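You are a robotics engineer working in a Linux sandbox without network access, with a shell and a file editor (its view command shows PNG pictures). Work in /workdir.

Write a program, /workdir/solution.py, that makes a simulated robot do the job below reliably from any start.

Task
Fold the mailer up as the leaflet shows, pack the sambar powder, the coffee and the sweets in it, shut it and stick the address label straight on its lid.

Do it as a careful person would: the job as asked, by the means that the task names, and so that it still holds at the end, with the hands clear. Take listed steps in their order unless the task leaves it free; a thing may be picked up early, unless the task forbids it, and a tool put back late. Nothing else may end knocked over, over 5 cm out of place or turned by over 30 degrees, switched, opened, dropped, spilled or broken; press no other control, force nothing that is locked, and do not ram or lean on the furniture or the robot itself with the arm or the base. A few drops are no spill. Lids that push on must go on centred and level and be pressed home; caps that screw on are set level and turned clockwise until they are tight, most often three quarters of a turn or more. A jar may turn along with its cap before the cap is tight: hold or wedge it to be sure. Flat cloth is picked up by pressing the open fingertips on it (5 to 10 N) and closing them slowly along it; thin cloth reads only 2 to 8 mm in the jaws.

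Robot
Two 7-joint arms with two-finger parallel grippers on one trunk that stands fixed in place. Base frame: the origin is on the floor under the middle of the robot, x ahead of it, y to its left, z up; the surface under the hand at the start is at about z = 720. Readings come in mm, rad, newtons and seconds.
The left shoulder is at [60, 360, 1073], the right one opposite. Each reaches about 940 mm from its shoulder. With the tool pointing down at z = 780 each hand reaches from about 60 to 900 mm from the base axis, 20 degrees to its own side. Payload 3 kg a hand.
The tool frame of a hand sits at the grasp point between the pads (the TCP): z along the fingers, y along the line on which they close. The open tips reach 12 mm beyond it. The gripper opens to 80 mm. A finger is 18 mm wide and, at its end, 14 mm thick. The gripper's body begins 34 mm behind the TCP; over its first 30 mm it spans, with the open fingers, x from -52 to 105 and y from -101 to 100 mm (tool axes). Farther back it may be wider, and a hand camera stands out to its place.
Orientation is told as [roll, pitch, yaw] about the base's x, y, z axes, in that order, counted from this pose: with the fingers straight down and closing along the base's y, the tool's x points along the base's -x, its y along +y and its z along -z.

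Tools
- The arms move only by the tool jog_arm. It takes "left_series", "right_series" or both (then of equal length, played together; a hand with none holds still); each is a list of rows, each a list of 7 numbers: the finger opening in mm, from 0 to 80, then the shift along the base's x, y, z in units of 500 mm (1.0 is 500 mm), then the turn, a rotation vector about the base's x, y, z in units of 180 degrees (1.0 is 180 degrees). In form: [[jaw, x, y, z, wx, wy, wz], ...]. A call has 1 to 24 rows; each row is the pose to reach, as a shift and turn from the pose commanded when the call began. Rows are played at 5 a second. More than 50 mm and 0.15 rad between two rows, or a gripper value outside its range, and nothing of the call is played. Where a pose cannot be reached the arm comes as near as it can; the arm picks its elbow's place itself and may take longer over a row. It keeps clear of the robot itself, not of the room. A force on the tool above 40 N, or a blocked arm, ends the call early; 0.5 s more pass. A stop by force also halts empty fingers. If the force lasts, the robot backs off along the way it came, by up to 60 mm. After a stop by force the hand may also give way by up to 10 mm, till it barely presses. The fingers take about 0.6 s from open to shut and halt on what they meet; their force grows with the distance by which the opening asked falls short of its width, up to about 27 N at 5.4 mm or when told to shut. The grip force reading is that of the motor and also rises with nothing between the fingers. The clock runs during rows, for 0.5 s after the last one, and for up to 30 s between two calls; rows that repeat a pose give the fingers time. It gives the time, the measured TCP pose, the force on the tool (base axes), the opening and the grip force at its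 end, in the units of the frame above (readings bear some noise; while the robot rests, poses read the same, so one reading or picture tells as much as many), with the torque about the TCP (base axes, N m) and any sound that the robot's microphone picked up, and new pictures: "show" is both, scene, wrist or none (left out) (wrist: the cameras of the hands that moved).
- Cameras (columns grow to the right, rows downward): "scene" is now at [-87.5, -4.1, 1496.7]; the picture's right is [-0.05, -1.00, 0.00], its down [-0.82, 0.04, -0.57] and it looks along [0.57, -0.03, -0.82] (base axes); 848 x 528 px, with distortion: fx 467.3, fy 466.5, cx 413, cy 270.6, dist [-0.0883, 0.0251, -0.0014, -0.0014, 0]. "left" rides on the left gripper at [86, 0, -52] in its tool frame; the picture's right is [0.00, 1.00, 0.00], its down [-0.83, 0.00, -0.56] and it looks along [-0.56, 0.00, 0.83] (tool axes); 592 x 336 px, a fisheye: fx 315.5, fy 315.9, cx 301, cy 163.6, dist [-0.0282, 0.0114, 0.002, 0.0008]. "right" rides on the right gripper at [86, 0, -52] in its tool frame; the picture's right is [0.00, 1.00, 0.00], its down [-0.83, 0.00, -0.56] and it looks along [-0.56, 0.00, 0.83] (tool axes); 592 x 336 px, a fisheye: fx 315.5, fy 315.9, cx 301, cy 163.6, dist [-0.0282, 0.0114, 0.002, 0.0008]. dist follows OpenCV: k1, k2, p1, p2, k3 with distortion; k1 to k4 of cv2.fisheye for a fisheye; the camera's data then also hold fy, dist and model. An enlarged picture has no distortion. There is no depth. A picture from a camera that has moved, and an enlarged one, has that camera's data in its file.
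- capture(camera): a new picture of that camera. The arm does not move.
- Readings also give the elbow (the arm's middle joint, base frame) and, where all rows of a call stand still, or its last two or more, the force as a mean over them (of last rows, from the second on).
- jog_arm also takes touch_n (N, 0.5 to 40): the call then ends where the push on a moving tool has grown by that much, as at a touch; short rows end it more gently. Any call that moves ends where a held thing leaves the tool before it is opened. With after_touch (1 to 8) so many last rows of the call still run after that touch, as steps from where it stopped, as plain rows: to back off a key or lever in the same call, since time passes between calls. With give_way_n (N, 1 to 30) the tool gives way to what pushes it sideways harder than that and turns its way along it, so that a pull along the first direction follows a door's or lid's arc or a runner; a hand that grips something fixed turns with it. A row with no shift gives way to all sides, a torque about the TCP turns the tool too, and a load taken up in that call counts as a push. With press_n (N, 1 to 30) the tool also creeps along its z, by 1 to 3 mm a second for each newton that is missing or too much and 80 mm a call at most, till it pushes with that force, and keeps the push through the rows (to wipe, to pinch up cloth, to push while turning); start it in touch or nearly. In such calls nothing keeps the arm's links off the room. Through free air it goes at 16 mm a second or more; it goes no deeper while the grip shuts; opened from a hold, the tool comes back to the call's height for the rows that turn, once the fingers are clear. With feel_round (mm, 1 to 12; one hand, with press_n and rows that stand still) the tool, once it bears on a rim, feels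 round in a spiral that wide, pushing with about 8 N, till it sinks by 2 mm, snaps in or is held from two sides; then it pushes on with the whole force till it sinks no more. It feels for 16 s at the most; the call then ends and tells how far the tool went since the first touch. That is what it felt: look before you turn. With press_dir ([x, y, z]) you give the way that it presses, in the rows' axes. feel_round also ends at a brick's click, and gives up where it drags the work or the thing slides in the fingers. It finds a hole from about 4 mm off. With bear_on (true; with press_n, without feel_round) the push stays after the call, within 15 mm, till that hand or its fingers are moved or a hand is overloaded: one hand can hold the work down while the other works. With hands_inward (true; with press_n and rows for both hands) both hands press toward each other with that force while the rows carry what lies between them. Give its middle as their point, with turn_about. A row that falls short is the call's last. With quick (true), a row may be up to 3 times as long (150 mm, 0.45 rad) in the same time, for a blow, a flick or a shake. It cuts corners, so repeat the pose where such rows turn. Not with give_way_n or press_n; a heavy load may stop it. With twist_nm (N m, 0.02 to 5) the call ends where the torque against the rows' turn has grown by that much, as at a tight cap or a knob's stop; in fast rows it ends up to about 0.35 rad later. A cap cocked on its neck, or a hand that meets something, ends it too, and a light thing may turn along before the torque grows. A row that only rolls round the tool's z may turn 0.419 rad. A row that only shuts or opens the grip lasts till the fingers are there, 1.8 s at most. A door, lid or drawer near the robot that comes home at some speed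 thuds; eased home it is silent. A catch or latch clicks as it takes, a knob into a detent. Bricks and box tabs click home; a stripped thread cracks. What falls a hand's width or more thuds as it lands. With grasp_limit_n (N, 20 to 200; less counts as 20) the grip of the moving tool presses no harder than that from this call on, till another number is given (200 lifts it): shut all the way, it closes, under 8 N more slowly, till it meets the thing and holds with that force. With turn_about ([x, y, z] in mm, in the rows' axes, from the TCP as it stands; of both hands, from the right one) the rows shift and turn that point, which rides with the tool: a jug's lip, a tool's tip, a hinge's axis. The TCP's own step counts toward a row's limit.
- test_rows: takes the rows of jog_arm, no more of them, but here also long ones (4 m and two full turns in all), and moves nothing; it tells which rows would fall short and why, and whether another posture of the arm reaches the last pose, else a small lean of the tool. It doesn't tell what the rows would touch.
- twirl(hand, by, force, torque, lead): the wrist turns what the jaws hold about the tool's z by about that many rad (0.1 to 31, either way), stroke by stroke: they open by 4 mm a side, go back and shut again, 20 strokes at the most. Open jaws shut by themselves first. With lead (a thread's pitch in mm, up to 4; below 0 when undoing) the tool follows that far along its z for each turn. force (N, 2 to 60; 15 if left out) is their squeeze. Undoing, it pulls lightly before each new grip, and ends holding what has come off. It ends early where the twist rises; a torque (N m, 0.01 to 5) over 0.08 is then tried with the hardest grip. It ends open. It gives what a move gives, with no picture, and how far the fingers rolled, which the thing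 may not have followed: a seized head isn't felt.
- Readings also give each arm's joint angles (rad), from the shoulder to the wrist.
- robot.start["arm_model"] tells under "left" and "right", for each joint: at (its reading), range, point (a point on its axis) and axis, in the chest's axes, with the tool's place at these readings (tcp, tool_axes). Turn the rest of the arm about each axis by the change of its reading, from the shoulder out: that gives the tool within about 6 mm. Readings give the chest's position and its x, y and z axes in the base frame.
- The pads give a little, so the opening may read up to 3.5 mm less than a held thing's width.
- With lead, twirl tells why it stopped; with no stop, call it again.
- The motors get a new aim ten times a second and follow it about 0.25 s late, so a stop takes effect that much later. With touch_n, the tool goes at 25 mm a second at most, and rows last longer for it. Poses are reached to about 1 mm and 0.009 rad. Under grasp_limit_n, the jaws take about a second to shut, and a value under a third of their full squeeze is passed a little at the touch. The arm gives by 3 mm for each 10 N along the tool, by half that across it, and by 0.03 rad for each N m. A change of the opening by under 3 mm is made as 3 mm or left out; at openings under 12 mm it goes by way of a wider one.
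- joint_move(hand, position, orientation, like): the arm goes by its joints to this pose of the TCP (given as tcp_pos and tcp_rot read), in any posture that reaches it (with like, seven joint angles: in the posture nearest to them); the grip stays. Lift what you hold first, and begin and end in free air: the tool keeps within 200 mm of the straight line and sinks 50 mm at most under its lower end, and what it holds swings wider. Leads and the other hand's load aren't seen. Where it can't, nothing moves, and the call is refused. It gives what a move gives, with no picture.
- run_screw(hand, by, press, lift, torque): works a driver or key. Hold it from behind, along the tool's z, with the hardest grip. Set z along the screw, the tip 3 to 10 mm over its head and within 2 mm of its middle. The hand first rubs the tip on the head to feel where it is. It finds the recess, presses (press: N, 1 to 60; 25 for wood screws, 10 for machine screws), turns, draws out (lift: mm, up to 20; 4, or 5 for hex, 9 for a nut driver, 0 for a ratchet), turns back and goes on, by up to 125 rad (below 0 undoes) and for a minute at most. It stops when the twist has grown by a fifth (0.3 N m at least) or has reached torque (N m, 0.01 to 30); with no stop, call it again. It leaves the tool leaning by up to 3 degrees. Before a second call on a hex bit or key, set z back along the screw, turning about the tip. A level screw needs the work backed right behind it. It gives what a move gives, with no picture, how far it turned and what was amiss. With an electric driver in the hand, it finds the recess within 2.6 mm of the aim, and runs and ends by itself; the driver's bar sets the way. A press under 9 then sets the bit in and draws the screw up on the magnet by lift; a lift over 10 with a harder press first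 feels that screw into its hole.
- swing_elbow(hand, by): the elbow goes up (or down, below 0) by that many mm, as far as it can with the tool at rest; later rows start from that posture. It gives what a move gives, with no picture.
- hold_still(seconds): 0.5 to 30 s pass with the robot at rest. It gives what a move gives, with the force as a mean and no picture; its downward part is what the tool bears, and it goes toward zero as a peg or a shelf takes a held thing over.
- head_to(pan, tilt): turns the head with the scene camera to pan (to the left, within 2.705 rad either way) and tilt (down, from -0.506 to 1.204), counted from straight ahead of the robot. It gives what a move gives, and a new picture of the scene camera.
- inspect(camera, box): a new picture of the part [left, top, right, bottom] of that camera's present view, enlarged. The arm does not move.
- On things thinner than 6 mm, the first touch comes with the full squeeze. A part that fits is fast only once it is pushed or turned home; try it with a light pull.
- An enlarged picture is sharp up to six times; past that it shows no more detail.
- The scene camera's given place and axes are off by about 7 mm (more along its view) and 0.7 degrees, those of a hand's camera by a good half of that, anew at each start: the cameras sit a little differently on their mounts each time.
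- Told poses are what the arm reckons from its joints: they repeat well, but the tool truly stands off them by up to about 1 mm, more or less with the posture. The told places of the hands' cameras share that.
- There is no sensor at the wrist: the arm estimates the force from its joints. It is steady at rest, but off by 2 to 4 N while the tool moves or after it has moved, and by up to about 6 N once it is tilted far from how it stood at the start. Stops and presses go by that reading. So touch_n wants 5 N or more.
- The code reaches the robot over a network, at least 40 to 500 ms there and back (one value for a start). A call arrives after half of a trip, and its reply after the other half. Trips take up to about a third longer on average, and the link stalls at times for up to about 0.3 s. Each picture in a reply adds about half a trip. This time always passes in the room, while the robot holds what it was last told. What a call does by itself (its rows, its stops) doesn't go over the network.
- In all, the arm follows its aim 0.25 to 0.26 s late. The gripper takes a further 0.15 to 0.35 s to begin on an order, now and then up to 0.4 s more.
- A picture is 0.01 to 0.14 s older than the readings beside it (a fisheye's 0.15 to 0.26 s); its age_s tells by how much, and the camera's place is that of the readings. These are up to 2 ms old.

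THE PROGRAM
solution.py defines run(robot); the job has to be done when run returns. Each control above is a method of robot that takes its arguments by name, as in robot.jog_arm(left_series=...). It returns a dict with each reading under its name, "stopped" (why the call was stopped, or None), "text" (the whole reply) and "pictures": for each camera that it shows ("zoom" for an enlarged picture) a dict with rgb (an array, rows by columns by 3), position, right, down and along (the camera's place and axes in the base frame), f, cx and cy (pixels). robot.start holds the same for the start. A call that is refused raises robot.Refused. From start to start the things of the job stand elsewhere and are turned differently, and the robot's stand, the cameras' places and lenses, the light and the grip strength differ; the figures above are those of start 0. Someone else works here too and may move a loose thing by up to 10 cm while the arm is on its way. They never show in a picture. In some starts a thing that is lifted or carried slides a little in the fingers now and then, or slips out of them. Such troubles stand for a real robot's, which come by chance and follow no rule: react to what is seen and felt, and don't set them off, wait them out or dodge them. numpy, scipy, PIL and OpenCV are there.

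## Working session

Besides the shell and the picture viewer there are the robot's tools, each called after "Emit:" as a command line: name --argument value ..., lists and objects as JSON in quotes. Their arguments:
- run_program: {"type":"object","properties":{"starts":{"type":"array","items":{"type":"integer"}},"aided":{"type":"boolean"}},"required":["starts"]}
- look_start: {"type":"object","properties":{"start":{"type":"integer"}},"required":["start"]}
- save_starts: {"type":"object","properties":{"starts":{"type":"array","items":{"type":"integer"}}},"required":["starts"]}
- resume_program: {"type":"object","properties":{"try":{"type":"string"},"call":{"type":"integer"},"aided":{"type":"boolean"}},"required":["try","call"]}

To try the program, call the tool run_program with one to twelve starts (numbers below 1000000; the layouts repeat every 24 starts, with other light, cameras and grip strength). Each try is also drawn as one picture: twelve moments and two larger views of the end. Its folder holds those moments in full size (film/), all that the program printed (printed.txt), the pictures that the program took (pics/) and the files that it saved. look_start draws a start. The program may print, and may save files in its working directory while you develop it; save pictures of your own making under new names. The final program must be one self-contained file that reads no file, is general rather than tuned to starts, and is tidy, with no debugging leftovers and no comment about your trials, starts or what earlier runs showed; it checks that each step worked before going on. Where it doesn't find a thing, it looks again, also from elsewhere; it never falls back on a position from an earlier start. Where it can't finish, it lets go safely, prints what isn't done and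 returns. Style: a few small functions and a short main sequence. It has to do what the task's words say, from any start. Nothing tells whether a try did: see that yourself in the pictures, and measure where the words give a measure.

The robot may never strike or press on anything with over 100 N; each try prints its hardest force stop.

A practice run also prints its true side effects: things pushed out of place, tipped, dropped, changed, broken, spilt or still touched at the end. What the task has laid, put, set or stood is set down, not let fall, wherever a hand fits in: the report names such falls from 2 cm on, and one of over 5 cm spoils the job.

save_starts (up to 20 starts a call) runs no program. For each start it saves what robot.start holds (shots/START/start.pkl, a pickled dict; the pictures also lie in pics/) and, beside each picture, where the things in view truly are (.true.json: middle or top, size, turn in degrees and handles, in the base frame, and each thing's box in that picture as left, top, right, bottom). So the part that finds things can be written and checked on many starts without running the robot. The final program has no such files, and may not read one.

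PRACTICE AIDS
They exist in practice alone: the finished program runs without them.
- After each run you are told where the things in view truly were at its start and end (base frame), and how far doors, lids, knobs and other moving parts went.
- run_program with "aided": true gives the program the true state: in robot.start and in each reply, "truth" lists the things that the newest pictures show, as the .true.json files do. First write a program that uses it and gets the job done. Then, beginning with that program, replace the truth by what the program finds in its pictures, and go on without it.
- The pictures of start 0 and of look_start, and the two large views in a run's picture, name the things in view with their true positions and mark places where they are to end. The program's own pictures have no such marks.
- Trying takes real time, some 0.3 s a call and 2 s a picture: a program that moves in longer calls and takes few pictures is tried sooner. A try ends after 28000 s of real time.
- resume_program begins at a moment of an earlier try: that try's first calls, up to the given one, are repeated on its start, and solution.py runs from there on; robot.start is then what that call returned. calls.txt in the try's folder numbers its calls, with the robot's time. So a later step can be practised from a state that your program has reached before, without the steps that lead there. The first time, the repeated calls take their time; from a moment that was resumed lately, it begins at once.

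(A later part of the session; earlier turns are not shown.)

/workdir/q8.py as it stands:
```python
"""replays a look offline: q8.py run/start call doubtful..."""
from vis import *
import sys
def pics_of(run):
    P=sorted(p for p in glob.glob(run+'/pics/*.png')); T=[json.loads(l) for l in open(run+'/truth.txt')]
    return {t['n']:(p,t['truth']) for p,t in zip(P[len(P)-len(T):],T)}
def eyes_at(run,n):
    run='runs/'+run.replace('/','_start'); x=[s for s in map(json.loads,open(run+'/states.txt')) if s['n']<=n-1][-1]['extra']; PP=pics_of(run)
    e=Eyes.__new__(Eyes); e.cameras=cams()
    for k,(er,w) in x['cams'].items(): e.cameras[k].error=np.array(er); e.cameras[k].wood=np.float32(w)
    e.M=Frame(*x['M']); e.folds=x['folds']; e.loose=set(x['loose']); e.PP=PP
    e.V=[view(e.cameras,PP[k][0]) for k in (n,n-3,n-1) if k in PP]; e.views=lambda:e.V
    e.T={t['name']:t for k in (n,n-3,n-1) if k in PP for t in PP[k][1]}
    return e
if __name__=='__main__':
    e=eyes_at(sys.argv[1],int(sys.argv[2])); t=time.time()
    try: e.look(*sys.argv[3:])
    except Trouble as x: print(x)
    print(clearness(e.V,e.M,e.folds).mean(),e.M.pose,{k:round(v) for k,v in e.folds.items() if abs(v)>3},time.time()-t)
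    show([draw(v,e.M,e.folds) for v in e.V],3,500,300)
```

```bash
cd /workdir && cat p5_label.py p6_plan.py p7_main.py p9_run.py; cat mkfinal mk.py m5.py
```

```text
# ---------------------------------------------------------------- the label

def label_grip(F, u, v, z, jaw=0, step=SLOW, slope=45):
    """The hand from the side, its jaws sloping up toward the front; the point is the lower pad's top corner."""
    return F.way((u, v, z), rot(X, 90 - slope) @ attitude(-90, 70), jaw, step, (9, -jaw / 2, TIP))


def approach_label(arms, A):
    """Brings a hand beside the label: the right, unless its wrist would come too near its own shoulder."""
    hand = 'right' if np.linalg.norm(A.world((205, -50, 0))[:2] - SHOULDER['right']) > 235 else 'left'
    if hand == 'left':
        arms.move('right', [hover(HOME, 500, 60, 260)])
    arms.move(hand, [label_grip(A.of(hand), *point, 60, FAST) for point in ((60, 110, 220), (70, 10, 130))])
    return hand


def peel_label(arms, hand, A):
    """Lifts the label's free end with one finger, shuts the other on it and peels it off the feeder."""
    arms.move(hand, [label_grip(A, 55, -32, 110, 60, 25), label_grip(A, 52, -32, 66, 60, 25), label_grip(A, 11, -32, 66, 60, 8),
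                     label_grip(A, 11, -30, 90, 60, 3)])
    arms.move(hand, [label_grip(A, 11, -30, 90, jaw) for jaw in (52, 44, 36, 28, 20, 13, 6, 0, 0, 0)])
    arms.move(hand, [label_grip(A, 11, -27, 112, step=3), label_grip(A, 11, -14, 134, step=3), label_grip(A, 11, 25, 180, step=8)])


def hang_label(arms, eyes, hand):
    """Lets the label hang before the head's camera. Gives the shift and turn from it to where it should be in the jaws."""
    A = eyes.M.of(hand).moved(20, 30).of(hand)
    arms.move(hand, [label_grip(A, 11, -30, 200, 0, 25, slope) for slope in (60, 90)])
    view = eyes.zoom(A.world((0, -30, 160)), 50).turned(rot(eyes.M.axes[:, 0], 90), A.world((11, -30, 200)))
    found, score = find_patch(view, IN_JAWS, A, 200, 20, 40)
    if score < 0.5:
        raise Trouble('the label is not in the jaws')
    return *found.local(A.origin)[:2], A.pose[2] - found.pose[2]


def dab(A, u, v):
    """Waypoints that press the label down with the fingertips."""
    R = attitude(-90, -20)
    return [A.way((u, v, z), R, 0, step, foremost(R, -Z)) for z, step in ((78, BRISK), (67, CREEP), (67, CREEP), (67, CREEP), (78, SLOW))]


def lay_label(arms, hand, goal, A):
    """Sets the label's far edge on the lid, holds it there with the other hand, lets the near end down and presses it all over."""
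    other = OTHER[hand]
    arms.move(hand, [label_grip(A, 11, -6, 190, step=25), label_grip(A, 11, -6, 140, step=10)])
    arms.move(hand, [label_grip(A, 11, v, z, 0, 3, slope) for v, z, slope in ((-6, 130, 45), (-15, 118, 52), (-14, 110, 66), (-12, 106, 76))])
    arms.move(other, [goal.way((-60, 28, 130), attitude(-90, -20))] + dab(goal, -10, 28)[:-1])
    arms.move(hand, [label_grip(A, 11, -12, 106, 13, SLOW, 76)] * 2 + [label_grip(A, 11, -62, 100, 60, 3, 76)])
    arms.move(hand, [label_grip(A, 160, -65, 160, 50, 25, 76), hover(goal)])
    arms.move(other, dab(goal, -10, 28)[-1:] + [way for v in (28, 9, -10, -29) for u in (0, -21, 21) for way in dab(goal, u, v)])
    arms.move(other, [arms.raised(other, 60, 20), hover(goal.of(other))])


# ---------------------------------------------------------------- finding room on the table

MAP = Frame(550, 0, -90), 0, (750, 400), 5
AREAS = {                                                        # rectangles in the mailer's frame: u from, to, v from, to
    'base': [(-90, 90, -60, 60)], 'left': [(-240, -100, -60, 60)], 'right': [(100, 240, -60, 60)],
    'flat': [(-140, 140, -100, 200), (-80, 80, 210, 290)],
    'at the back': [(100, 300, 210, 310), (0, 200, 330, 330)], 'at the left': [(-270, -210, -60, 80)],
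    'at the right': [(160, 260, -120, 140), (275, 355, -50, 30), (280, 300, 50, 90)], 'all round': [(-200, 160, -100, 100)]}


def survey(arms, eyes):
    """Finds the blank, and learns from several views of it how the cameras sit and where the table is free."""
    everywhere = HOME, eyes.folds, (204, 402), range(-180, 180, 4)
    middle = HOME.moved(-0.6 * search_mailer(eyes.scene, *everywhere).pose[1], 0)
    arms.move_both({hand: [middle.of(hand).way((280, 0, 260), attitude(40), 80)] for hand in SIDE})
    arms.unwind('right', arms.at['right'], ELBOW_OUT)
    eyes.scene = eyes.view('scene')
    eyes.M = search_mailer(eyes.scene, *everywhere)
    views, middle = eyes.views(), Frame(*eyes.M.moved(0, 50).pose[:2], -90)
    for point, yaw in (((130, 40, 120), 115), ((190, -40, 170), 80), ((150, -10, 130), -10)):
        arms.move_both({hand: [middle.of(hand).way(point, attitude(yaw), 80)] for hand in SIDE})
        views += [eyes.view(hand) for hand in SIDE]
    eyes.M = fit_mailer(views, eyes.M, eyes.folds, reaches=(25, 14))[0]
    eyes.M = fit_mailer(views, eyes.M, eyes.folds, cameras=eyes.cameras.values())[0]
    if min(clearness([view], eyes.M, eyes.folds).mean() for view in views) < 0.45:
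        raise Trouble('the views of the blank do not agree')
    eyes.room = room_on_table(views + [eyes.scene], eyes.M)


def room_on_table(views, M):
    """A map of how far each spot is from anything but bare table and the blank."""
    spots = level_grid(*MAP)
    free = np.isfinite(cast(M, panel_poses({}), views[0].eye, spots)[0])
    for view in views:
        wood = np.float32((np.abs(view.colours) < (0.35, 0.7, 0.22)).all(2))
        steep = np.linalg.norm(spots - view.eye, axis=2) < 2 * (view.eye[2] - TABLE)
        free |= (view.from_above(wood, *MAP) > 0.9) & steep
    free = ndimage.median_filter(free, 5)
    return np.float32(ndimage.distance_transform_edt(free) - ndimage.distance_transform_edt(~free)) * MAP[3]


def crowding(room, poses, areas, margin):
    """For each pose of the mailer, by how much things reach into the margin round some rectangles of its frame."""
    spots = np.concatenate([(np.arange(u0, u1 + 1, 20)[:, None] + 1j * np.arange(v0, v1 + 1, 20)).ravel()
                            for name in areas for u0, u1, v0, v1 in AREAS[name]])
    spots = (poses[:, :2] @ [1, 1j])[:, None] + spots * np.exp(1j * np.radians(poses[:, 2:]))
    cells = (MAP[0].local(np.dstack([spots.real, spots.imag, spots.real]))[..., :2] + MAP[2]) / MAP[3]
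    return np.linalg.norm(np.clip(margin - sample(room, cells), 0, None) * (spots.real > 310), axis=1)


def best_place(eyes, mailer, hands):
    """The pose in easy reach that leaves room for the mailer and the hands, and that the mailer can be slid to."""
    now = eyes.M.pose
    poses = np.vstack([now, np.mgrid[450:541:10, -150:201:10, -106:-79:2].reshape(3, -1).T])
    x, y, yaw = poses.T
    cost = ((x - 498 + 0.15 * y) / 9) ** 4 + ((yaw + 92 + y / 30) / 2.5) ** 4 + (y / 35) ** 2 + 3 * (poses != now).any(1)
    cost += sum(crowding(eyes.room, now + part * (poses - now), mailer, 10) for part in (0.2, 0.4, 0.6, 0.8)) / 2
    return Frame(*poses[np.argmin(cost + crowding(eyes.room, poses, mailer + hands, 25))])


# ---------------------------------------------------------------- the stages; each can be begun anew

def begin(arms, eyes, *doubtful, left=ELBOW_UP, right=ELBOW_OUT):
    """Brings both hands beside the mailer, with the wrists out of each other's way, and looks at it."""
    for hand, posture in (('left', left), ('right', right)):
        arms.unwind(hand, hover(eyes.M.of(hand)), posture)
    return eyes.look(*doubtful)


def hold(arms, eyes, hand, *where):
    hold_front(arms, eyes.M, hand, *where)
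    eyes.folds['front'] = 90
    return eyes.confirm()


def place_blank(arms, eyes):
    M = eyes.look()
    goal = best_place(eyes, ['base', 'left', 'right', 'flat'], ['at the back'])
    if not goal.near(M, 1):
        drag(arms, M, goal)
        eyes.M = goal
    arms.move_both({hand: [hover(goal.of(hand))] for hand in SIDE})
    if not eyes.look().near(goal, 15):
        raise Trouble('the blank has not followed the hands')


def place_box(arms, eyes, holder, mailer, hands):
    goal = best_place(eyes, mailer, hands)
    if not goal.near(eyes.M, 1):
        carry(arms, holder, eyes.M, goal)
        eyes.M = goal
        eyes.confirm()


def fold_front(arms, eyes):
    M = begin(arms, eyes, 'front', right=ELBOW_IN)
    arms.move('left', pressing(M.of('left'), -15, 30, rot(Z, -26.5) @ attitude(0, 0, 35), 60, 7))
    if eyes.folds['front'] < 20:
        pry_front(arms, eyes.expect('front', 0, 20))
        eyes.expect('front', 32, 13)
    crease_front(arms, eyes.M)
    arms.move('left', lift_off(arms, 'left') + [hover(M.of('left'))])
    eyes.expect('front', 80, 12)


def fold_back(arms, eyes):
    M = begin(arms, eyes, 'back', left=ELBOW_ASIDE)
    flat = eyes.folds['back'] < 45
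    if flat:
        M = hold(arms, eyes, 'left', 30, 5)
        lift_back(arms, M)
    arms.move('left', pressing(M.of('left'), 196, 0, attitude(90, 10), 70, 9))
    if flat:
        swing_back(arms, M)
        M = eyes.expect('back', 60, 15)
    crease_back(arms, M)
    arms.move_both({'left': lift_off(arms, 'left') + [hover(M.of('left'))], 'right': [hover(M)]})
    eyes.expect('back', 85, 10)


def fold_side(arms, eyes, hand):
    """Turns the two ears in and rolls the side wall over them, till its tabs click into the base."""
    parts = back_ear, front_ear, outer, top, _ = [f'{hand} {part}' for part in ('back ear', 'front ear', 'outer', 'top', 'inner')]
    begin(arms, eyes, *([outer, top] if eyes.folds[outer] > 25 else [outer, back_ear, front_ear]), left=ELBOW_ASIDE)
    hold(arms, eyes, OTHER[hand])
    place_box(arms, eyes, OTHER[hand], ['base'] + [side for side in SIDE if eyes.folds[side + ' inner'] < 80], ['at the ' + hand])
    arms.unwind(hand, hover(eyes.M.of(hand)), ELBOW_ASIDE if hand == 'left' else ELBOW_OUT)
    if eyes.folds[outer] < 25:
        for ear, push in ((back_ear, push_back_ear), (front_ear, push_front_ear)):
            if eyes.folds[ear] < 76:
                push(arms, eyes.M, hand)
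                eyes.expect(ear, 85, 20)
        raise_side(arms, eyes.M, hand)
        eyes.expect(outer, 48, 20)
    if eyes.folds['back'] < 85:
        square_back(arms, eyes.M, hand)
        eyes.expect('back', 86, 9)
    eyes.folds.update(dict.fromkeys(parts[2:], 55.0))
    roll_side(arms, eyes.M, hand)
    eyes.settle('front', 'back', *parts)
    eyes.look()
    if hand == 'right':
        place_box(arms, eyes, 'left', ['base'], ['all round'])
    let_go(arms, eyes.M, OTHER[hand])


def seek(arms, eyes, scout, patch, z, approach):
    """Finds a thing on one hand's side of the table, and again from close by. Gives the hand that is there, and the thing's frame."""
    for u, v in ((380, -50), (220, -80), (470, 40)):
        arms.move(scout, [HOME.of(scout).way((u, v, 260), attitude(0, 0, 20), 80)])
        found, score = find_patch(eyes.view(scout), patch, HOME.of(scout).moved(u, v + 70), z, 300)
        for _ in range(3):
            if score < 0.5:
                break
            aim, hand = found, approach(arms, found)
            found, score = find_patch(eyes.view(hand), patch, aim, z, 130)
            if score > 0.5 and found.near(aim, 20):
                return hand, found
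    raise Trouble('it is nowhere to be seen')


def pack(arms, eyes, name, u):
    M = begin(arms, eyes, left=ELBOW_IN)
    arms.move('right', [hover(M, 330)])
    _, C = seek(arms, eyes, 'left', CARTONS[name], 27, approach_carton)
    C, top = gauge_carton(arms, eyes, CARTONS[name], C)
    try:
        pick(arms, C, top)
        put(arms, M, u)
    except Trouble:
        put_back(arms, C, top)
        raise
    score = find_patch(eyes.view('left'), CARTONS[name], M.moved(u, 0), 21, 20, 20)[1]
    arms.move('left', [M.way((0.9 * u, -40, 150), UPRIGHT), hover(M.of('left'))])
    if score < 0.3:
        raise Trouble('the carton does not lie in its place')


def fold_in_wing(arms, eyes, hand):
    begin(arms, eyes, hand + ' wing')
    M = hold(arms, eyes, OTHER[hand], 22, 5)
    fold_wing(arms, M, hand)
    let_go(arms, M, OTHER[hand])
    eyes.expect(hand + ' wing', 95, 12)


def fold_tuck(arms, eyes):
    M = begin(arms, eyes, 'lid', 'tuck', right=ELBOW_UP)
    if eyes.folds['tuck'] < 38:
        crease_tuck(arms, M, (eyes.folds['tuck'], eyes.folds['lid']))
        arms.move('right', [hover(M, 260, z=210)])
        eyes.expect('tuck', 50, 14)


def shut(arms, eyes):
    M = begin(arms, eyes, 'lid', 'tuck')
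    if eyes.folds['lid'] < 68:
        tuck_in(arms, M, eyes.folds['lid'])
    else:
        arms.move('right', [over_lid(M, 13, 135, 0, 61, 25)])
    press_lid(arms, M)
    eyes.folds['tuck'] = 90
    eyes.expect('lid', 90, 5)


def take_label(arms, eyes):
    begin(arms, eyes, right=ELBOW_UP)
    hand, A = seek(arms, eyes, 'right', ON_FEEDER, 75, approach_label)
    peel_label(arms, hand, A.of(hand))
    hang_label(arms, eyes, hand)
    arms.labeller = hand


def stick_label(arms, eyes):
    hand = arms.labeller
    arms.move(OTHER[hand], [hover(eyes.M.of(OTHER[hand]))])
    offset = hang_label(arms, eyes, hand)
    goal = eyes.look().of(hand).moved(20, 0)
    lay_label(arms, hand, goal.of(hand), goal.moved(0, -2).moved(*offset).of(hand))
    goal = eyes.expect('lid', 90, 5).of(hand).moved(20, 0)
    found, score = find_patch(eyes.zoom(goal.world(70 * Z), 50), ON_CARD, goal, 70, 20, 30)
    if score < 0.5 or not found.near(goal, 12):
        raise Trouble('the label does not lie straight on the lid')


STAGES = [('find the blank', survey), ('make room round it', place_blank),
          ('fold the front wall', fold_front), ('fold the back wall', fold_back),
          ('fold the left side', fold_side, 'left'), ('fold the right side', fold_side, 'right'),
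          *[(f'pack the {name}', pack, name, u) for name, u in zip(CARTONS, (46, -46, 0))],
          *[(f'fold the {hand} wing', fold_in_wing, hand) for hand in SIDE],
          ('fold the tuck flap', fold_tuck), ('shut the lid', shut),
          ('peel the label off', take_label), ('stick the label on', stick_label)]


def retreat(arms, eyes):
    """Lets go of the card and draws each hand back along its fingers, up and to its own side."""
    for hand in sorted(SIDE, key=lambda each: 1 < arms.gap(each) < 5):
        with suppress(Trouble, arms.robot.Refused):
            if 1 < arms.gap(hand) < 30:
                arms.move(hand, arms.jaws(hand, 45, 45), grasp_limit_n=200)
            arms.move(hand, [arms.drawn_back(hand, 70, BRISK)])
            arms.move(hand, [arms.at_height(hand, 280), hover(eyes.M.of(hand), z=280)])


def attempt(arms, eyes, name, stage, *details):
    for _ in range(4):
        try:
            stage(arms, eyes, *details)
            return True
        except (Trouble, arms.robot.Refused) as trouble:
            print(f'Could not {name}: {trouble}')
            retreat(arms, eyes)
    return False


def run(robot):
    arms, eyes = Arms(robot), Eyes(robot)
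    for done, stage in enumerate(STAGES):
        if not attempt(arms, eyes, *stage):
            print('Not done:', ', '.join(name for name, *_ in STAGES[done:]))
            return
    print('The mailer is folded, packed, shut and labelled.')
#!/bin/bash
cat /workdir/p[0-9]_*.py > /workdir/solution.py; wc -l /workdir/solution.py
"""mk.py main.py [run call]... : several resume points may be given; the one that fits robot.start is used"""
import sys,glob,json,os
src=''.join(open(f).read() for f in sorted(glob.glob('/workdir/p[0-8]_*.py')))+open('/workdir/dev.py').read()+open(sys.argv[1]).read()
if os.environ.get('ST'): src=src.replace('FIRST,LAST=0,99','FIRST,LAST='+os.environ['ST'])
if os.environ.get('TRIES'): src=src.replace('for _ in range(4):\n        try:','for _ in range(%s):\n        try:'%os.environ['TRIES'])
R=[]
for run,n in zip(sys.argv[2::2],sys.argv[3::2]):
    d=glob.glob('/workdir/runs/'+run.replace('/','_start')+('' if '/' in run else '*'))[0]; n=int(n)
    S=[json.loads(l) for l in open(d+'/states.txt')]
    st=[s for s in S if s['n']<=n][-1]; st['n']=n; st['run']=run
    st['stage']=max([0]+[int(l.split()[1]) for l in open(d+'/log.txt') if l.startswith('## ') and int(l.split('@')[1])<=n])
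    import numpy as np,zlib,base64; st['room']=base64.b64encode(zlib.compress(np.load(d+'/room.npy').clip(-100,100).astype(np.int8).tobytes())).decode()
    R.append(st)
if R: src=src.replace('RESUME=None','RESUME='+repr(R))
open('/workdir/solution.py','w').write(src)
FIRST,LAST=0,99
def main(arms,eyes):
    if RESUME and RESUME['stage']>5: eyes.settle(*[n for n in PANELS if n not in carried_by('lid')+['base']])
    for k,stage in enumerate(STAGES):
        if (RESUME['stage'] if RESUME else FIRST)<=k<=LAST:
            log(f'## {k} {stage[0]} @{arms.robot.n}')
            if not attempt(arms,eyes,*stage): log('GAVE UP'); return
```

```bash
cd /workdir && cat dev.py ed.py lg ls_ m6.py q17.py; ls runs | tail -20
```

```text
# ================================================================ development harness
import json, time, sys
_print=print
RESUME=None
PREC=0
LOG=open('log.txt','w')
def log(*a): print(*a,file=LOG,flush=True)
class Spy:
    def __init__(s,robot):
        s._r=robot; s.start=robot.start; s.Refused=robot.Refused; s.n=RESUME['n'] if RESUME else 0; s.truth={}; s.when={}; s.arms=None; s.fresh=[]; s.extra=lambda:None
        s.note(robot.start)
    def note(s,r):
        s.fresh=r.get('truth') or []
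        for t in s.fresh: s.truth[t['name']]=t; s.when[t['name']]=s.n
    def save(s):
        if s.arms:
            st={h:[w.p.tolist(),w.R.tolist(),float(w.jaw)] for h,w in s.arms.at.items()}; st['n']=s.n
            st['q']={h:list(s.arms.reply[h+'_joint angles']) for h in SIDE}; st['elbow']={h:list(s.arms.reply[h+'_elbow']) for h in SIDE}
            st['extra']=s.extra()
            with open('states.txt','a') as f: print(json.dumps(st),file=f)
    def __getattr__(s,name):
        def call(**kw):
            s.save(); r=getattr(s._r,name)(**kw); s.n+=1; s.note(r)
            std=('stopped in','stops so far','t:','left_','right_','left joints','right joints','chest','head')
            extra=[l for l in r['text'].split('\n') if l.strip() and not l.startswith(std)]
            if r.get('stopped'): log(f'  [{s.n}] STOP',str(r['stopped'])[:110])
            if extra and name not in('capture','inspect','head_to'): log(f'  [{s.n}] ||',' / '.join(extra).replace('hand out of reach, approached as far as the arm can','SHORT')[:220])
            if s.fresh and r.get('pictures'):
                with open('truth.txt','a') as f: print(json.dumps({'n':s.n,'truth':s.fresh}),file=f)
            return r
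        return call
def short(n): return ''.join(w[0] for w in n.split()[1:]).upper() if len(n.split())>2 and 'tuck' not in n else n.split()[1]
def report(arms,M,tag,things):
    o=f"[{arms.robot.n}] {tag} t={arms.reply['t']:.0f}"; fm=lambda a,n=0:' '.join(f'{x:.{n}f}' for x in a)
    for h in('left','right'):
        q=arms.reply[h+'_joint angles']
        if abs(M.local(arms.at[h].p)[0])<215: o+=f" |{h[0]} F({fm(M.axes.T@arms.force(h))}) g{arms.gap(h):.1f}"+(f" q5={q[4]:.1f} q6={q[5]:.1f}" if abs(q[4])>1.6 or q[5]<0.1 else '')
    o+=' | '+' '.join(sorted(f"{short(t['name'])}={t['now']:.{PREC}f}" for t in things.values() if 'now' in t and abs(t['now'])>1.6 and pname(t['name']) in EYES.loose))
    for h in SIDE:
        A=[things[n]['now'] for k in ('outer','top','inner') for n in things if 'now' in things[n] and pname(n)==h+' '+k]
        if len(A)==3 and sum(A)>240 and h+' top' in EYES.loose:
            p=np.array([93,1.5])+sum(l*arc(a) for l,a in zip((69,7,71),np.cumsum(A))); o+=f' TAB({p[0]:.1f} {p[1]:.1f})'
    t=things.get('mailer')
    if t: o+=f" M({fm(t['centre'])} {t['yaw']:.0f}"+(f" tilt {t['tilt']})" if t['tilt'] else ')')
    log(o)
def pname(n):
    n=n.replace('mailer ','')
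    return {'front wall':'front','back wall':'back','tuck flap':'tuck'}.get(n,n.replace('lid wing','wing').replace('wall top','top').replace('side wall','outer').replace(' wall',''))
def ab(n): return ''.join(w[0] for w in n.split()).upper() if ' ' in n else n[0]
class DevEyes(Eyes):
    quality=0; shown={}
    def tell(s,tag):
        a=s.arms; T=s.robot.truth; new={n for n,k in s.robot.when.items() if k>s.robot.n-5}
        o=f"[{s.robot.n}] {tag} t={a.reply['t']:.0f} Q{s.quality:.2f} M({' '.join(f'{x:.0f}' for x in s.M.pose)})"
        if 'mailer' in new:
            t=T['mailer']; d=s.M.local(t['centre']); e=(t['yaw']-s.M.pose[2]+180)%360-180
            if max(abs(d[0]),abs(d[1]),1.3*abs(e))>1.6: o+=f" ERR({d[0]:.1f} {d[1]:.1f} {e:.1f})"
            if t['tilt']>1: o+=f" TILT{t['tilt']}"
        tf={pname(n):T[n]['now'] for n in new if 'now' in T[n]}
        for n,v in s.folds.items():
            bad=n in tf and abs(tf[n]-v)>(8 if n in s.loose else 12)
            if bad or abs(v-s.shown.get(n,0))>(2.5 if n in('front','back') else 9): o+=f" {ab(n)}={v:.0f}"+(f"/{tf[n]:.0f}" if bad else ''); s.shown[n]=v
        for h in SIDE:
            q=a.reply[h+'_joint angles']
            if abs(q[4])>2.2 or q[1]<-0.4: o+=f" {h[0]}q2={q[1]:.1f},q5={q[4]:.1f}"
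        log(o)
    def look(s,*a,**k):
        tag=('?' if sys._getframe(1).f_code.co_name=='confirm' else '')+','.join(map(ab,a))
        try: return Eyes.look(s,*a,**k)
        finally: s.quality=clearness(s.V,s.M,s.folds).mean(); s.tell(tag)
    def views(s):
        s.V=Eyes.views(s); return list(s.V)
    def peek(s,M,tag,u=0,v=0,half=100,cams=()):
        s.zoom(M.world((u,v,40)),half); T={t['name']:t for t in s.robot.fresh}
        for c in cams:
            s.robot.capture(camera=c); T.update({t['name']:t for t in s.robot.fresh})
        report(s.arms,M,tag,T); return T
    def state(s):
        if s.room is not None: np.save('room.npy',s.room)
        return {'M':s.M.pose.tolist(),'folds':{k:float(v) for k,v in s.folds.items()},'loose':sorted(s.loose),'cams':{k:(c.error.tolist(),None if c.wood is None else c.wood.tolist()) for k,c in s.cameras.items()}}
_find_patch=find_patch
def find_patch(view,patch,F,z,reach,swing=90):
    G,sc=_find_patch(view,patch,F,z,reach,swing)
    name=([n for n,p in CARTONS.items() if p is patch]+['address label'])[0]
    t={x['name']:x for x in SPY.fresh}.get(name); o=f'   [{SPY.n}] {name[:6]} z{z} {sc:.2f}'
    if t: d=G.local(t['centre']); o+=f" err({d[0]:.1f} {d[1]:.1f} {(t['yaw']-G.pose[2]+45)%90-45:.1f}) top{t['foot_top_z'][1]-720:.0f}"
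    log(o); return G,sc
def run(robot):
    global SPY,RESUME
    if RESUME: RESUME=min(RESUME,key=lambda r:sum(np.abs(np.subtract(r['q'][h],robot.start[h+'_joint angles'])).sum() for h in SIDE))
    SPY=spy=Spy(robot); arms=spy.arms=Arms(spy)
    if RESUME:
        for h in SIDE: arms.at[h]=Way(np.array(RESUME[h][0]),np.array(RESUME[h][1]),RESUME[h][2],FAST)
    eyes=globals()['EYES']=DevEyes(spy); eyes.arms=arms
    if RESUME:
        x=RESUME['extra']; eyes.M=Frame(*x['M']); eyes.folds=x['folds']; eyes.loose=set(x['loose']); eyes.shown=dict(x['folds'])
        for k,(e,w) in x['cams'].items(): eyes.cameras[k].error=np.array(e); eyes.cameras[k].wood=np.float32(w)
        import zlib,base64; eyes.room=np.frombuffer(zlib.decompress(base64.b64decode(RESUME['room'])),np.int8).reshape(161,301).astype(np.float32)
    spy.extra=eyes.state
    globals()['print']=lambda *a,**k: _print(*a,**k) if k else log(f'  [{spy.n}] >>',*a)
    try: main(arms,eyes)
    except Trouble as e: log('TROUBLE',str(e)[:100])
    spy.save()
def trace(arms,eyes,M,every=3,u=0,v=0,half=80,cams=()):
    """makes every move stop and peek each few rows"""
    play=arms.play
    def slow(rows,options):
        for i in range(0,len(rows),every):
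            k,why=play(rows[i:i+every],options)
            h=list(rows[0])[-1]; w=arms.at[h]
            eyes.peek(M,f"{h[0]}{M.local(w.p+TIP*w.R[:,2]).round().astype(int)}",u,v,half,cams)
            if why: return i+k,why
        return len(rows),''
    arms.play=slow
def untrace(arms): del arms.play
def sub(f,*pairs):
    s=open('/workdir/'+f).read()
    for a,b in zip(pairs[::2],pairs[1::2]):
        assert a in s,(f,a); s=s.replace(a,b)
    open('/workdir/'+f,'w').write(s)
def redef(f,name,new):
    """replaces a top-level def"""
    import re
    s=open('/workdir/'+f).read(); m=re.search(r'^def %s\(.*?(?=\n\n\n|\n?\Z)'%name,s,re.S|re.M); assert m,name
    open('/workdir/'+f,'w').write(s[:m.start()]+new.strip('\n')+s[m.end():])
#!/bin/bash
n=${1:-$(ls /workdir/runs | tail -1 | cut -c1-3)}
for d in /workdir/runs/$n*; do echo "== $(basename $d)"; cat $d/log.txt; grep -A8 Traceback $d/printed.txt; done
#!/bin/bash
# short log: only troubles, stops, errors
./lg $1 | sed -E 's# [LR]W=-[0-9]+/0| [LR]I=1./1##g' | grep -E '^==|STOP|>>|GAVE|ERR|TILT|\|\||Trace|Error|File|Q0\.[0-6]|/[0-9]' | grep -v 'click' | sed -E 's/out of reach, approached as far as the arm can|\(1 is at the shoulder\)//; s/row [0-9]+ \(row/(row/' | grep -vE '^\[.*Q0.[6-9][^ER]* (LW|LI|RW|RI)=-?[0-9]+/[0-9]+$' | cut -c1-${2:-170}
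def main(arms,eyes):
    survey(arms,eyes); place_blank(arms,eyes)
    M = begin(arms, eyes, 'front', right=ELBOW_IN)
    log('## 2 x @%d'%arms.robot.n)
    for lean,r0,z0,z1 in ((2,62.5,1.5,-1.2),(2,60,1.5,-1.2),(2,62.5,1.5,-2.2),(6,62.5,1.5,-1.2),(2,62.5,0.5,-1.2)):
        arms.move('left', pressing(M.of('left'), -15, 30, rot(Z, -26.5) @ attitude(0, 0, 35), 60, 7))
        M=eyes.look('front'); F, R = M, attitude(-25, 0, lean); tool = foremost(R, Y)
        def at(angle, reach, z, step):
            c, s = arc(angle)
            return F.way((40, -54 + min(3, angle / 10) - reach * c - 1.8 * s, 1.5 + z + reach * s - 1.8 * c), R, 0, step, tool)
        o=f'{lean} {r0} {z0} {z1}:'
        arms.move('right', [at(0, 76, 90, FAST), at(0, 76, 25, 25), at(0, 76, 6, 8), at(0, 74, z0+1, CREEP)]); f0=arms.force('right')
        f=lambda:f" {(M.axes.T@(arms.force('right')-f0)).round(1)}"
        arms.move('right',[at(0, 74, z0, CREEP),at(0, r0, z0, CREEP)]); o+=f()
        arms.move('right',[at(0, r0, z1, CREEP)]*2); o+=f()
        arms.move('right', [at(a, r0, 0, SLOW) for a in [1, 2, 4, 7, 9]]); o+=f()
        arms.robot.capture(camera='right'); T={t['name']:t for t in arms.robot.fresh}
        log(o,[t['now'] for n,t in T.items() if 'front wall' in n])
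        arms.move('right',[at(2,r0,0,SLOW),at(2,80,0,SLOW),at(0,80,90,FAST),hover(M)])
        arms.move('left',lift_off(arms,'left'))
    log(np.round(arms.reply['right_joint angles'],2))
from q8 import *
import re
ims=[]
for r in sys.argv[1:]:
    run='runs/'+r.replace('/','_start'); PP=pics_of(run); L=open(run+'/log.txt').read()
    N=[int(a) for a in re.findall(r'\[(\d+)\] addres z200',L)][:2]; N+=[N[1]+5,N[1]+4,N[1]+2]+[int(a) for a in re.findall(r'\[(\d+)\] addres z70',L)][:1]
    ims+=[load(PP[n][0])['rgb'] for n in N]
show(ims,3,480,290)
081_start29
082_start29
083_start24
083_start27
083_start29
083_start32
084_start25
084_start28
084_start30
084_start31
085_start33
085_start34
085_start35
085_start50
085_start51
085_start53
085_start56
086_start25
086_start51
086_start56
```

```bash
cd /workdir && ./ls_ 085 170 | head -70
```

```text
== 085_start33
[159] ?LBE t=268 Q0.69 M(500 61 -96) b=70 LBE=82
[167] ?LFE t=285 Q0.69 M(500 61 -96) LFE=88
[178] ?LO t=306 Q0.68 M(500 60 -96) LO=45
  [302] STOP stopped in row 4 (left hand): the held thing left the tool; the commanded pose is now the measured one
  [302] || heard: thud
  [304] >> Could not pack the sambar powder: the carton is not in the jaws
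  [331] >> Could not pack the sambar powder: the carton is not in the jaws
  [357] >> Could not pack the sambar powder: the carton is not in the jaws
  [383] >> Could not pack the sambar powder: the carton is not in the jaws
GAVE UP
== 085_start34
[67] ?f t=93 Q0.68 M(503 -27 -94) f=56/28
  [67] >> Could not fold the front wall: the front panel stands at 56 degrees, not 32
  [217] || right SHORT: (row 6: the arm would meet the robot's body; short by 14.0 mm and 0.14 rad)
  [218] || right SHORT: (row 2: the arm would meet the robot's body; short by 5.0 mm and 0.052 rad)
  [218] >> Could not fold the left side: : (row 2: the arm would meet the robot's body; short by 5.0 mm and 0.052 rad)
  [219] || right SHORT: (row 1: the arm would meet the robot's body; short by 14.0 mm and 0.0 rad)
  [220] || right SHORT: (row 1: the arm would meet the robot's body; short by 5.0 mm and 0.0 rad)
  [227] || right SHORT: (row 1: the arm would meet the robot's body; short by 15.0 mm and 0.14 rad)
  [228] || right SHORT: (row 1: the arm would meet the robot's body; short by 4.0 mm and 0.035 rad)
  [228] >> Could not fold the left side: : (row 1: the arm would meet the robot's body; short by 4.0 mm and 0.035 rad)
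  [229] || right SHORT: (row 1: the arm would meet the robot's body; short by 14.0 mm and 0.0 rad)
  [230] || right SHORT: (row 1: the arm would meet the robot's body; short by 5.0 mm and 0.0 rad)
  [235] || right SHORT: (row 1: the arm would meet the robot's body; short by 15.0 mm and 0.14 rad)
  [236] || right SHORT: (row 1: the arm would meet the robot's body; short by 4.0 mm and 0.035 rad)
  [236] >> Could not fold the left side: : (row 1: the arm would meet the robot's body; short by 4.0 mm and 0.035 rad)
  [237] || right SHORT: (row 1: the arm would meet the robot's body; short by 14.0 mm and 0.0 rad)
  [238] || right SHORT: (row 1: the arm would meet the robot's body; short by 5.0 mm and 0.0 rad)
  [243] || right SHORT: (row 1: the arm would meet the robot's body; short by 15.0 mm and 0.14 rad)
  [244] || right SHORT: (row 1: the arm would meet the robot's body; short by 5.0 mm and 0.052 rad)
  [244] >> Could not fold the left side: : (row 1: the arm would meet the robot's body; short by 5.0 mm and 0.052 rad)
  [246] || right SHORT: (row 1: the arm would meet the robot's body; short by 14.0 mm and 0.0 rad)
  [247] || right SHORT: (row 1: the arm would meet the robot's body; short by 5.0 mm and 0.0 rad)
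GAVE UP
== 085_start35
[178] ?LO t=318 Q0.68 M(530 80 -105) LO=45
  [330] STOP stopped in row 13 (left hand): the held thing left the tool; the commanded pose is now the measured one
  [331] >> Could not pack the coffee: the carton is not in the jaws
[441] ? t=754 Q0.62 M(490 11 -93)
  [547] >> Could not stick the label on: the label does not lie straight on the lid
  [554] >> Could not stick the label on: the label is not in the jaws
  [561] >> Could not stick the label on: the label is not in the jaws
  [568] >> Could not stick the label on: the label is not in the jaws
GAVE UP
== 085_start50
[385] ? t=748 Q0.65 M(488 -29 -90)
[413] ? t=804 Q0.69 M(489 -28 -91)
== 085_start51
  [66] >> Could not fold the front wall: the front panel stands at -1 degrees, not 32
  [96] >> Could not fold the front wall: the front panel stands at -1 degrees, not 32
  [161] || right SHORT: (row 16: the arm would meet the other arm; short by 6.0 mm and 0.017 rad)
  [162] || right SHORT: (row 1: the arm would meet the other arm; short by 4.0 mm and 0.017 rad)
  [162] >> Could not fold the back wall: : (row 1: the arm would meet the other arm; short by 4.0 mm and 0.017 rad)
[175] b t=306 Q0.62 M(457 137 -97) ERR(0.8 2.1 0.4) TILT19 f=74 RFE=14/-0 LFE=12/-0
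[182] ? t=341 Q0.68 M(458 138 -98) ERR(1.0 -2.1 0.6) TILT6 f=94/84 b=14 t=-19 RFE=-4 LFE=2 lq2=-0.5,q5=1.2
  [189] || right SHORT: (row 16: the arm would meet the other arm; short by 8.0 mm and 0.035 rad)
  [190] || right SHORT: (row 1: the arm would meet the other arm; short by 4.0 mm and 0.017 rad)
  [190] >> Could not fold the back wall: : (row 1: the arm would meet the other arm; short by 4.0 mm and 0.017 rad)
[203] b t=383 Q0.56 M(457 140 -98) ERR(0.7 2.5 -0.2) TILT21 f=90 b=-0 t=-1 RFE=8/-0
[210] ? t=419 Q0.67 M(458 143 -97) TILT3 f=94 b=19 l=-12 t=-30 RFE=-4 LW=18 lq2=-0.5,q5=1.3
  [217] || right SHORT: (row 16: the arm would meet the other arm; short by 11.0 mm and 0.035 rad)
  [218] || right SHORT: (row 1: the arm would meet the other arm; short by 5.0 mm and 0.017 rad)
  [218] >> Could not fold the back wall: : (row 1: the arm would meet the other arm; short by 5.0 mm and 0.017 rad)
[231] b t=461 Q0.58 M(458 147 -98) ERR(-0.4 3.1 -0.4) TILT22 f=90 b=-0 l=0 t=-0 RFE=7 LW=2
[238] ? t=494 Q0.68 M(460 150 -98) ERR(0.4 -2.5 -0.3) TILT5 f=95/85 b=17 t=-24 RFE=-5 lq2=-0.5,q5=1.3
  [245] || right SHORT: (row 16: the arm would meet the other arm; short by 13.0 mm and 0.035 rad)
  [246] || right SHORT: (row 1: the arm would meet the other arm; short by 4.0 mm and 0.017 rad)
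  [246] >> Could not fold the back wall: : (row 1: the arm would meet the other arm; short by 4.0 mm and 0.017 rad)
GAVE UP
```

```bash
cd /workdir && ./lg 086 | cut -c1-150; ./lg 085_start35 | tail -45 | cut -c1-130
```

```text
== 086_start25
[33]  t=28 Q0.98 M(436 -113 -78)
[42]  t=46 Q0.97 M(499 -110 -85)
[54] f t=61 Q0.96 M(499 -110 -85)
## 2 x @54
[60] f t=69 Q0.91 M(499 -111 -85)
2 62.5 1.5 -1.2: [-0.7 -6.8  0.5] [-1.6 -7.4  6.1] [-0.5 -5.7 -1.8] [7.4]
[73] f t=92 Q0.90 M(501 -110 -85)
2 60 1.5 -1.2: [ 1.3 -7.3  1.4] [ 1.5 -8.   8.1] [ 1.6 -7.8 -0.8] [6.6]
[86] f t=115 Q0.91 M(505 -110 -84)
2 62.5 1.5 -2.2: [ 0.8 -7.3 -0.3] [ 1.1 -8.6  6.5] [ 0.8 -5.4 -3.5] [7.4]
[99] f t=137 Q0.91 M(508 -111 -84)
6 62.5 1.5 -1.2: [ 1.3 -5.8 -0.4] [-0.7 -7.5  5.5] [ 1.4 -7.8 -2.2] [6.9]
[112] f t=159 Q0.91 M(510 -110 -83)
2 62.5 0.5 -1.2: [ 2.5 -6.5  0.2] [ 0.9 -8.8  7.3] [ 1.6 -4.8 -1.1] [7.7]
[ 1.22  0.56 -1.34  2.31  0.9   1.27 -0.79]
== 086_start51
[33]  t=32 Q0.97 M(375 193 -90)
[42]  t=53 Q0.95 M(454 163 -98)
[53] f t=70 Q0.95 M(454 163 -98)
## 2 x @53
[59] f t=80 Q0.93 M(454 163 -98)
2 62.5 1.5 -1.2: [ 1.6 -6.4  0.1] [ 2.7 -8.5  7.2] [ 0.8 -9.4 -2.6] [5.8]
[72] f t=105 Q0.93 M(457 163 -97)
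2 60 1.5 -1.2: [ 1.4 -7.   0.1] [ 2.7 -8.2  7. ] [ 0.7 -8.7 -3. ] [6.1]
[85] f t=131 Q0.93 M(460 163 -97)
2 62.5 1.5 -2.2: [ 1.5 -7.7 -0.4] [ 3.3 -8.5  6. ] [ 2.  -9.8 -4.8] [6.7]
[98] f t=155 Q0.93 M(462 162 -97)
6 62.5 1.5 -1.2: [ 1.4 -7.1 -2. ] [ 2.3 -7.   2.8] [ 1.8 -6.3 -4.3] [6.8]
[111] f t=180 Q0.93 M(464 162 -97)
2 62.5 0.5 -1.2: [ 1.  -9.6 -0.8] [  3.6 -10.1   2.4] [ 0.8 -6.1 -2.1] [7.6]
[ 2.13  0.55 -1.53  2.51  1.29  1.02 -0.17]
== 086_start56
[33]  t=38 Q0.96 M(456 125 -134)
[42]  t=63 Q0.96 M(479 111 -97)
[53] f t=83 Q0.96 M(478 110 -97)
## 2 x @53
[59] f t=94 Q0.96 M(478 110 -97)
2 62.5 1.5 -1.2: [ 0.2 -5.1 -0.9] [ 1.4 -5.8  4.4] [ 1.3 -4.3 -3.2] [6.4]
[72] f t=121 Q0.95 M(480 110 -97)
  [73] STOP stopped in row 2 (left hand): the force on the tool passed its limit at 40 N (the readings are from after the 
2 60 1.5 -1.2: [ 2.2 -8.9 -1.4] [  2.7 -10.8   2.5] [ 2.6 -9.3 -3.5] [6.7]
[87] f t=154 Q0.95 M(484 108 -97)
2 62.5 1.5 -2.2: [ 0.2 -8.   0.2] [  0.9 -10.2   8.1] [ 1.6 -8.8 -3.2] [7.1]
[100] f t=182 Q0.95 M(486 108 -97)
6 62.5 1.5 -1.2: [ 0.5 -7.6  1.2] [ 1.2 -8.6  7.5] [ 0.2 -7.3 -2.5] [6.7]
[113] f t=210 Q0.95 M(489 108 -97)
2 62.5 0.5 -1.2: [  4.  -10.6   1.8] [ 3.2 -9.5  3.3] [ 0.3 -5.1 -3.4] [7.8]
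[ 2.    0.51 -1.55  2.52  1.22  1.04 -0.27]
   [352] coffee z27 0.76 err(-0.6 6.7 -0.5) top18
   [355] coffee z18 0.94 err(-0.6 0.7 0.0) top18
   [355] coffee z23 0.74 err(-0.6 6.7 -0.5) top18
   [355] coffee z27 0.51 err(-0.2 13.1 -4.0) top18
   [365] coffee z21 0.81 err(-0.7 -0.6 0.1) top21
## 8 pack the sweets @366
[375]  t=647 Q0.86 M(490 11 -93)
   [379] sweets z27 0.96 err(-0.7 0.1 0.0) top27
   [382] sweets z27 0.95 err(-1.7 0.1 0.0) top27
   [385] sweets z18 0.73 err(-0.8 -14.4 -0.5) top27
   [385] sweets z23 0.88 err(-0.7 -4.9 -0.5) top27
   [385] sweets z27 0.94 err(-0.7 0.1 0.0) top27
   [395] sweets z21 0.86 err(-0.1 1.7 -0.3) top21
## 9 fold the right wing @396
[406] RW t=693 Q0.87 M(490 11 -93)
[413] ? t=704 Q0.83 M(490 11 -93)
[425] ?RW t=735 Q0.86 M(490 11 -93) RW=92
## 10 fold the left wing @425
[434] LW t=743 Q0.86 M(490 11 -93)
[441] ? t=754 Q0.62 M(490 11 -93)
[453] ?LW t=788 Q0.84 M(490 11 -92) LW=92
## 11 fold the tuck flap @453
[463] l,t t=799 Q0.85 M(490 11 -92)
[473] ?t t=831 Q0.82 M(501 11 -92) t=44
## 12 shut the lid @473
[483] l,t t=842 Q0.78 M(501 11 -92)
[496] ?l t=883 Q0.85 M(497 12 -92) l=90 t=93 RW=78/94
## 13 peel the label off @496
[506]  t=895 Q0.85 M(497 12 -92) RW=71/94
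   [509] addres z75 0.94 err(1.2 0.6 -0.5) top76
   [512] addres z75 0.97 err(0.2 -1.9 -0.5) top76
   [518] addres z200 0.59 err(8.9 -33.5 28.4) top213
## 14 stick the label on @518
   [521] addres z200 0.59 err(8.1 -33.8 27.9) top212
[526]  t=929 Q0.84 M(497 12 -92) RW=64/94
[546] ?l t=1001 Q0.93 M(497 11 -92) LW=76/94
   [547] addres z70 0.92 err(-0.0 -0.2 -0.2) top72
  [547] >> Could not stick the label on: the label does not lie straight on the lid
   [554] addres z200 0.10 err(-30.2 -5.2 -18.2) top72
  [554] >> Could not stick the label on: the label is not in the jaws
   [561] addres z200 0.10 err(-31.7 -4.9 -18.2) top72
  [561] >> Could not stick the label on: the label is not in the jaws
   [568] addres z200 0.10 err(-31.2 -5.2 -18.2) top72
  [568] >> Could not stick the label on: the label is not in the jaws
GAVE UP
```

```bash
cd /workdir && export OMP_NUM_THREADS=1 && cat q8.py vis.py st.py && python3 q17.py 085/35 085/56
```

```text
"""replays a look offline: q8.py run/start call doubtful..."""
from vis import *
import sys
def pics_of(run):
    P=sorted(p for p in glob.glob(run+'/pics/*.png')); T=[json.loads(l) for l in open(run+'/truth.txt')]
    return {t['n']:(p,t['truth']) for p,t in zip(P[len(P)-len(T):],T)}
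def eyes_at(run,n):
    run='runs/'+run.replace('/','_start'); x=[s for s in map(json.loads,open(run+'/states.txt')) if s['n']<=n-1][-1]['extra']; PP=pics_of(run)
    e=Eyes.__new__(Eyes); e.cameras=cams()
    for k,(er,w) in x['cams'].items(): e.cameras[k].error=np.array(er); e.cameras[k].wood=np.float32(w)
    e.M=Frame(*x['M']); e.folds=x['folds']; e.loose=set(x['loose']); e.PP=PP
    e.V=[view(e.cameras,PP[k][0]) for k in (n,n-3,n-1) if k in PP]; e.views=lambda:e.V
    e.T={t['name']:t for k in (n,n-3,n-1) if k in PP for t in PP[k][1]}
    return e
if __name__=='__main__':
    e=eyes_at(sys.argv[1],int(sys.argv[2])); t=time.time()
    try: e.look(*sys.argv[3:])
    except Trouble as x: print(x)
    print(clearness(e.V,e.M,e.folds).mean(),e.M.pose,{k:round(v) for k,v in e.folds.items() if abs(v)>3},time.time()-t)
    show([draw(v,e.M,e.folds) for v in e.V],3,500,300)
import glob,json,time
from tools import load
from PIL import Image
for f in sorted(glob.glob('/workdir/p[0-8]_*.py')): exec(open(f).read())
def outlines(M, folds):
    poses = panel_poses(folds)
    return [M.world(np.insert(np.array(panel[3], float), 2, 1.5, 1) @ poses[name][0].T + poses[name][1]) for name, panel in PANELS.items()]
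def cams(): return {'scene':Camera((7,0.7)),'left':Camera((4,0.4)),'right':Camera((4,0.4))}
def view(C,p): return View(C[p.split('_')[-1][:-4].replace('zoom','scene')],load(p))
def draw(v,M,folds,e=None,s=1.0):
    im=cv2.resize(v.picture['rgb'],None,fx=s,fy=s,interpolation=cv2.INTER_CUBIC)
    for o in outlines(M,folds): cv2.polylines(im,[np.int32(np.clip((v.project(o)+.5)*s-.5,-5000,5000)*16)],True,(0,255,255),1,cv2.LINE_AA,4)
    if e is not None:
        for p in e.pixels[e.clearness>0.3]: cv2.circle(im,tuple(np.int32(((p+.5)*s-.5)*16)),20,(255,0,255),-1,cv2.LINE_AA,4)
    return im
def show(ims,c=3,w=600,h=350,out='v/a.png'):
    ims=[cv2.resize(i,(w,h),interpolation=cv2.INTER_AREA) for i in ims]; ims+=[np.zeros_like(ims[0])]*(-len(ims)%c)
    Image.fromarray(np.vstack([np.hstack(ims[i:i+c]) for i in range(0,len(ims),c)])).save(out)
np.set_printoptions(precision=2,suppress=True,linewidth=200)
def pname(n):
    n=n.replace('mailer ','')
    return {'front wall':'front','back wall':'back','tuck flap':'tuck'}.get(n,n.replace('lid wing','wing').replace('wall top','top').replace('side wall','outer').replace(' wall',''))
def groups(run):
    """pictures taken in a row, with their truth"""
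    P=[p for p in sorted(glob.glob(run+'/pics/*.png'))]; T=[json.loads(l) for l in open(run+'/truth.txt')]
    P=P[len(P)-len(T):]; G=[]; last=-9
    for p,t in zip(P,T):
        if t['n']>last+2 or G[-1][0][-1].endswith('zoom.png'): G.append(([],{}))
        last=t['n']; G[-1][0].append(p); G[-1][1].update({x['name']:x for x in t['truth']})
    return G
def tfolds(T): return {pname(n):t['now'] for n,t in T.items() if 'now' in t}
def tframe(T,n='mailer'): return Frame(*T[n]['centre'][:2],T[n]['yaw'])
def state(run):
    x=[json.loads(l) for l in open(run+'/states.txt')][-1]['extra']; C=cams()
    for k,(e,w) in x['cams'].items(): C[k].error=np.array(e); C[k].wood=np.float32(w)
    return C,x
def alltruth(run): return {x['name']:x for l in open(run+'/truth.txt') for x in json.loads(l)['truth']}
"""st.py run/start from to hand: commanded tip pose, joints per call"""
from vis import *
import sys
run='runs/'+sys.argv[1].replace('/','_start'); a,b=int(sys.argv[2]),int(sys.argv[3])
for s in map(json.loads,open(run+'/states.txt')):
    if a<=s['n']<=b:
        M=Frame(*s['extra']['M']); o=str(s['n'])
        for h in sys.argv[4:]:
            p,R,j=s[h]; R=np.array(R); F=M.of(h)
            o+=f" {F.local(np.array(p)+TIP*R[:,2]).round(0)} z{(F.axes.T@R[:,2]).round(2)} j{j:.0f} q{np.round(s['q'][h],2)}"
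        print(o)
```

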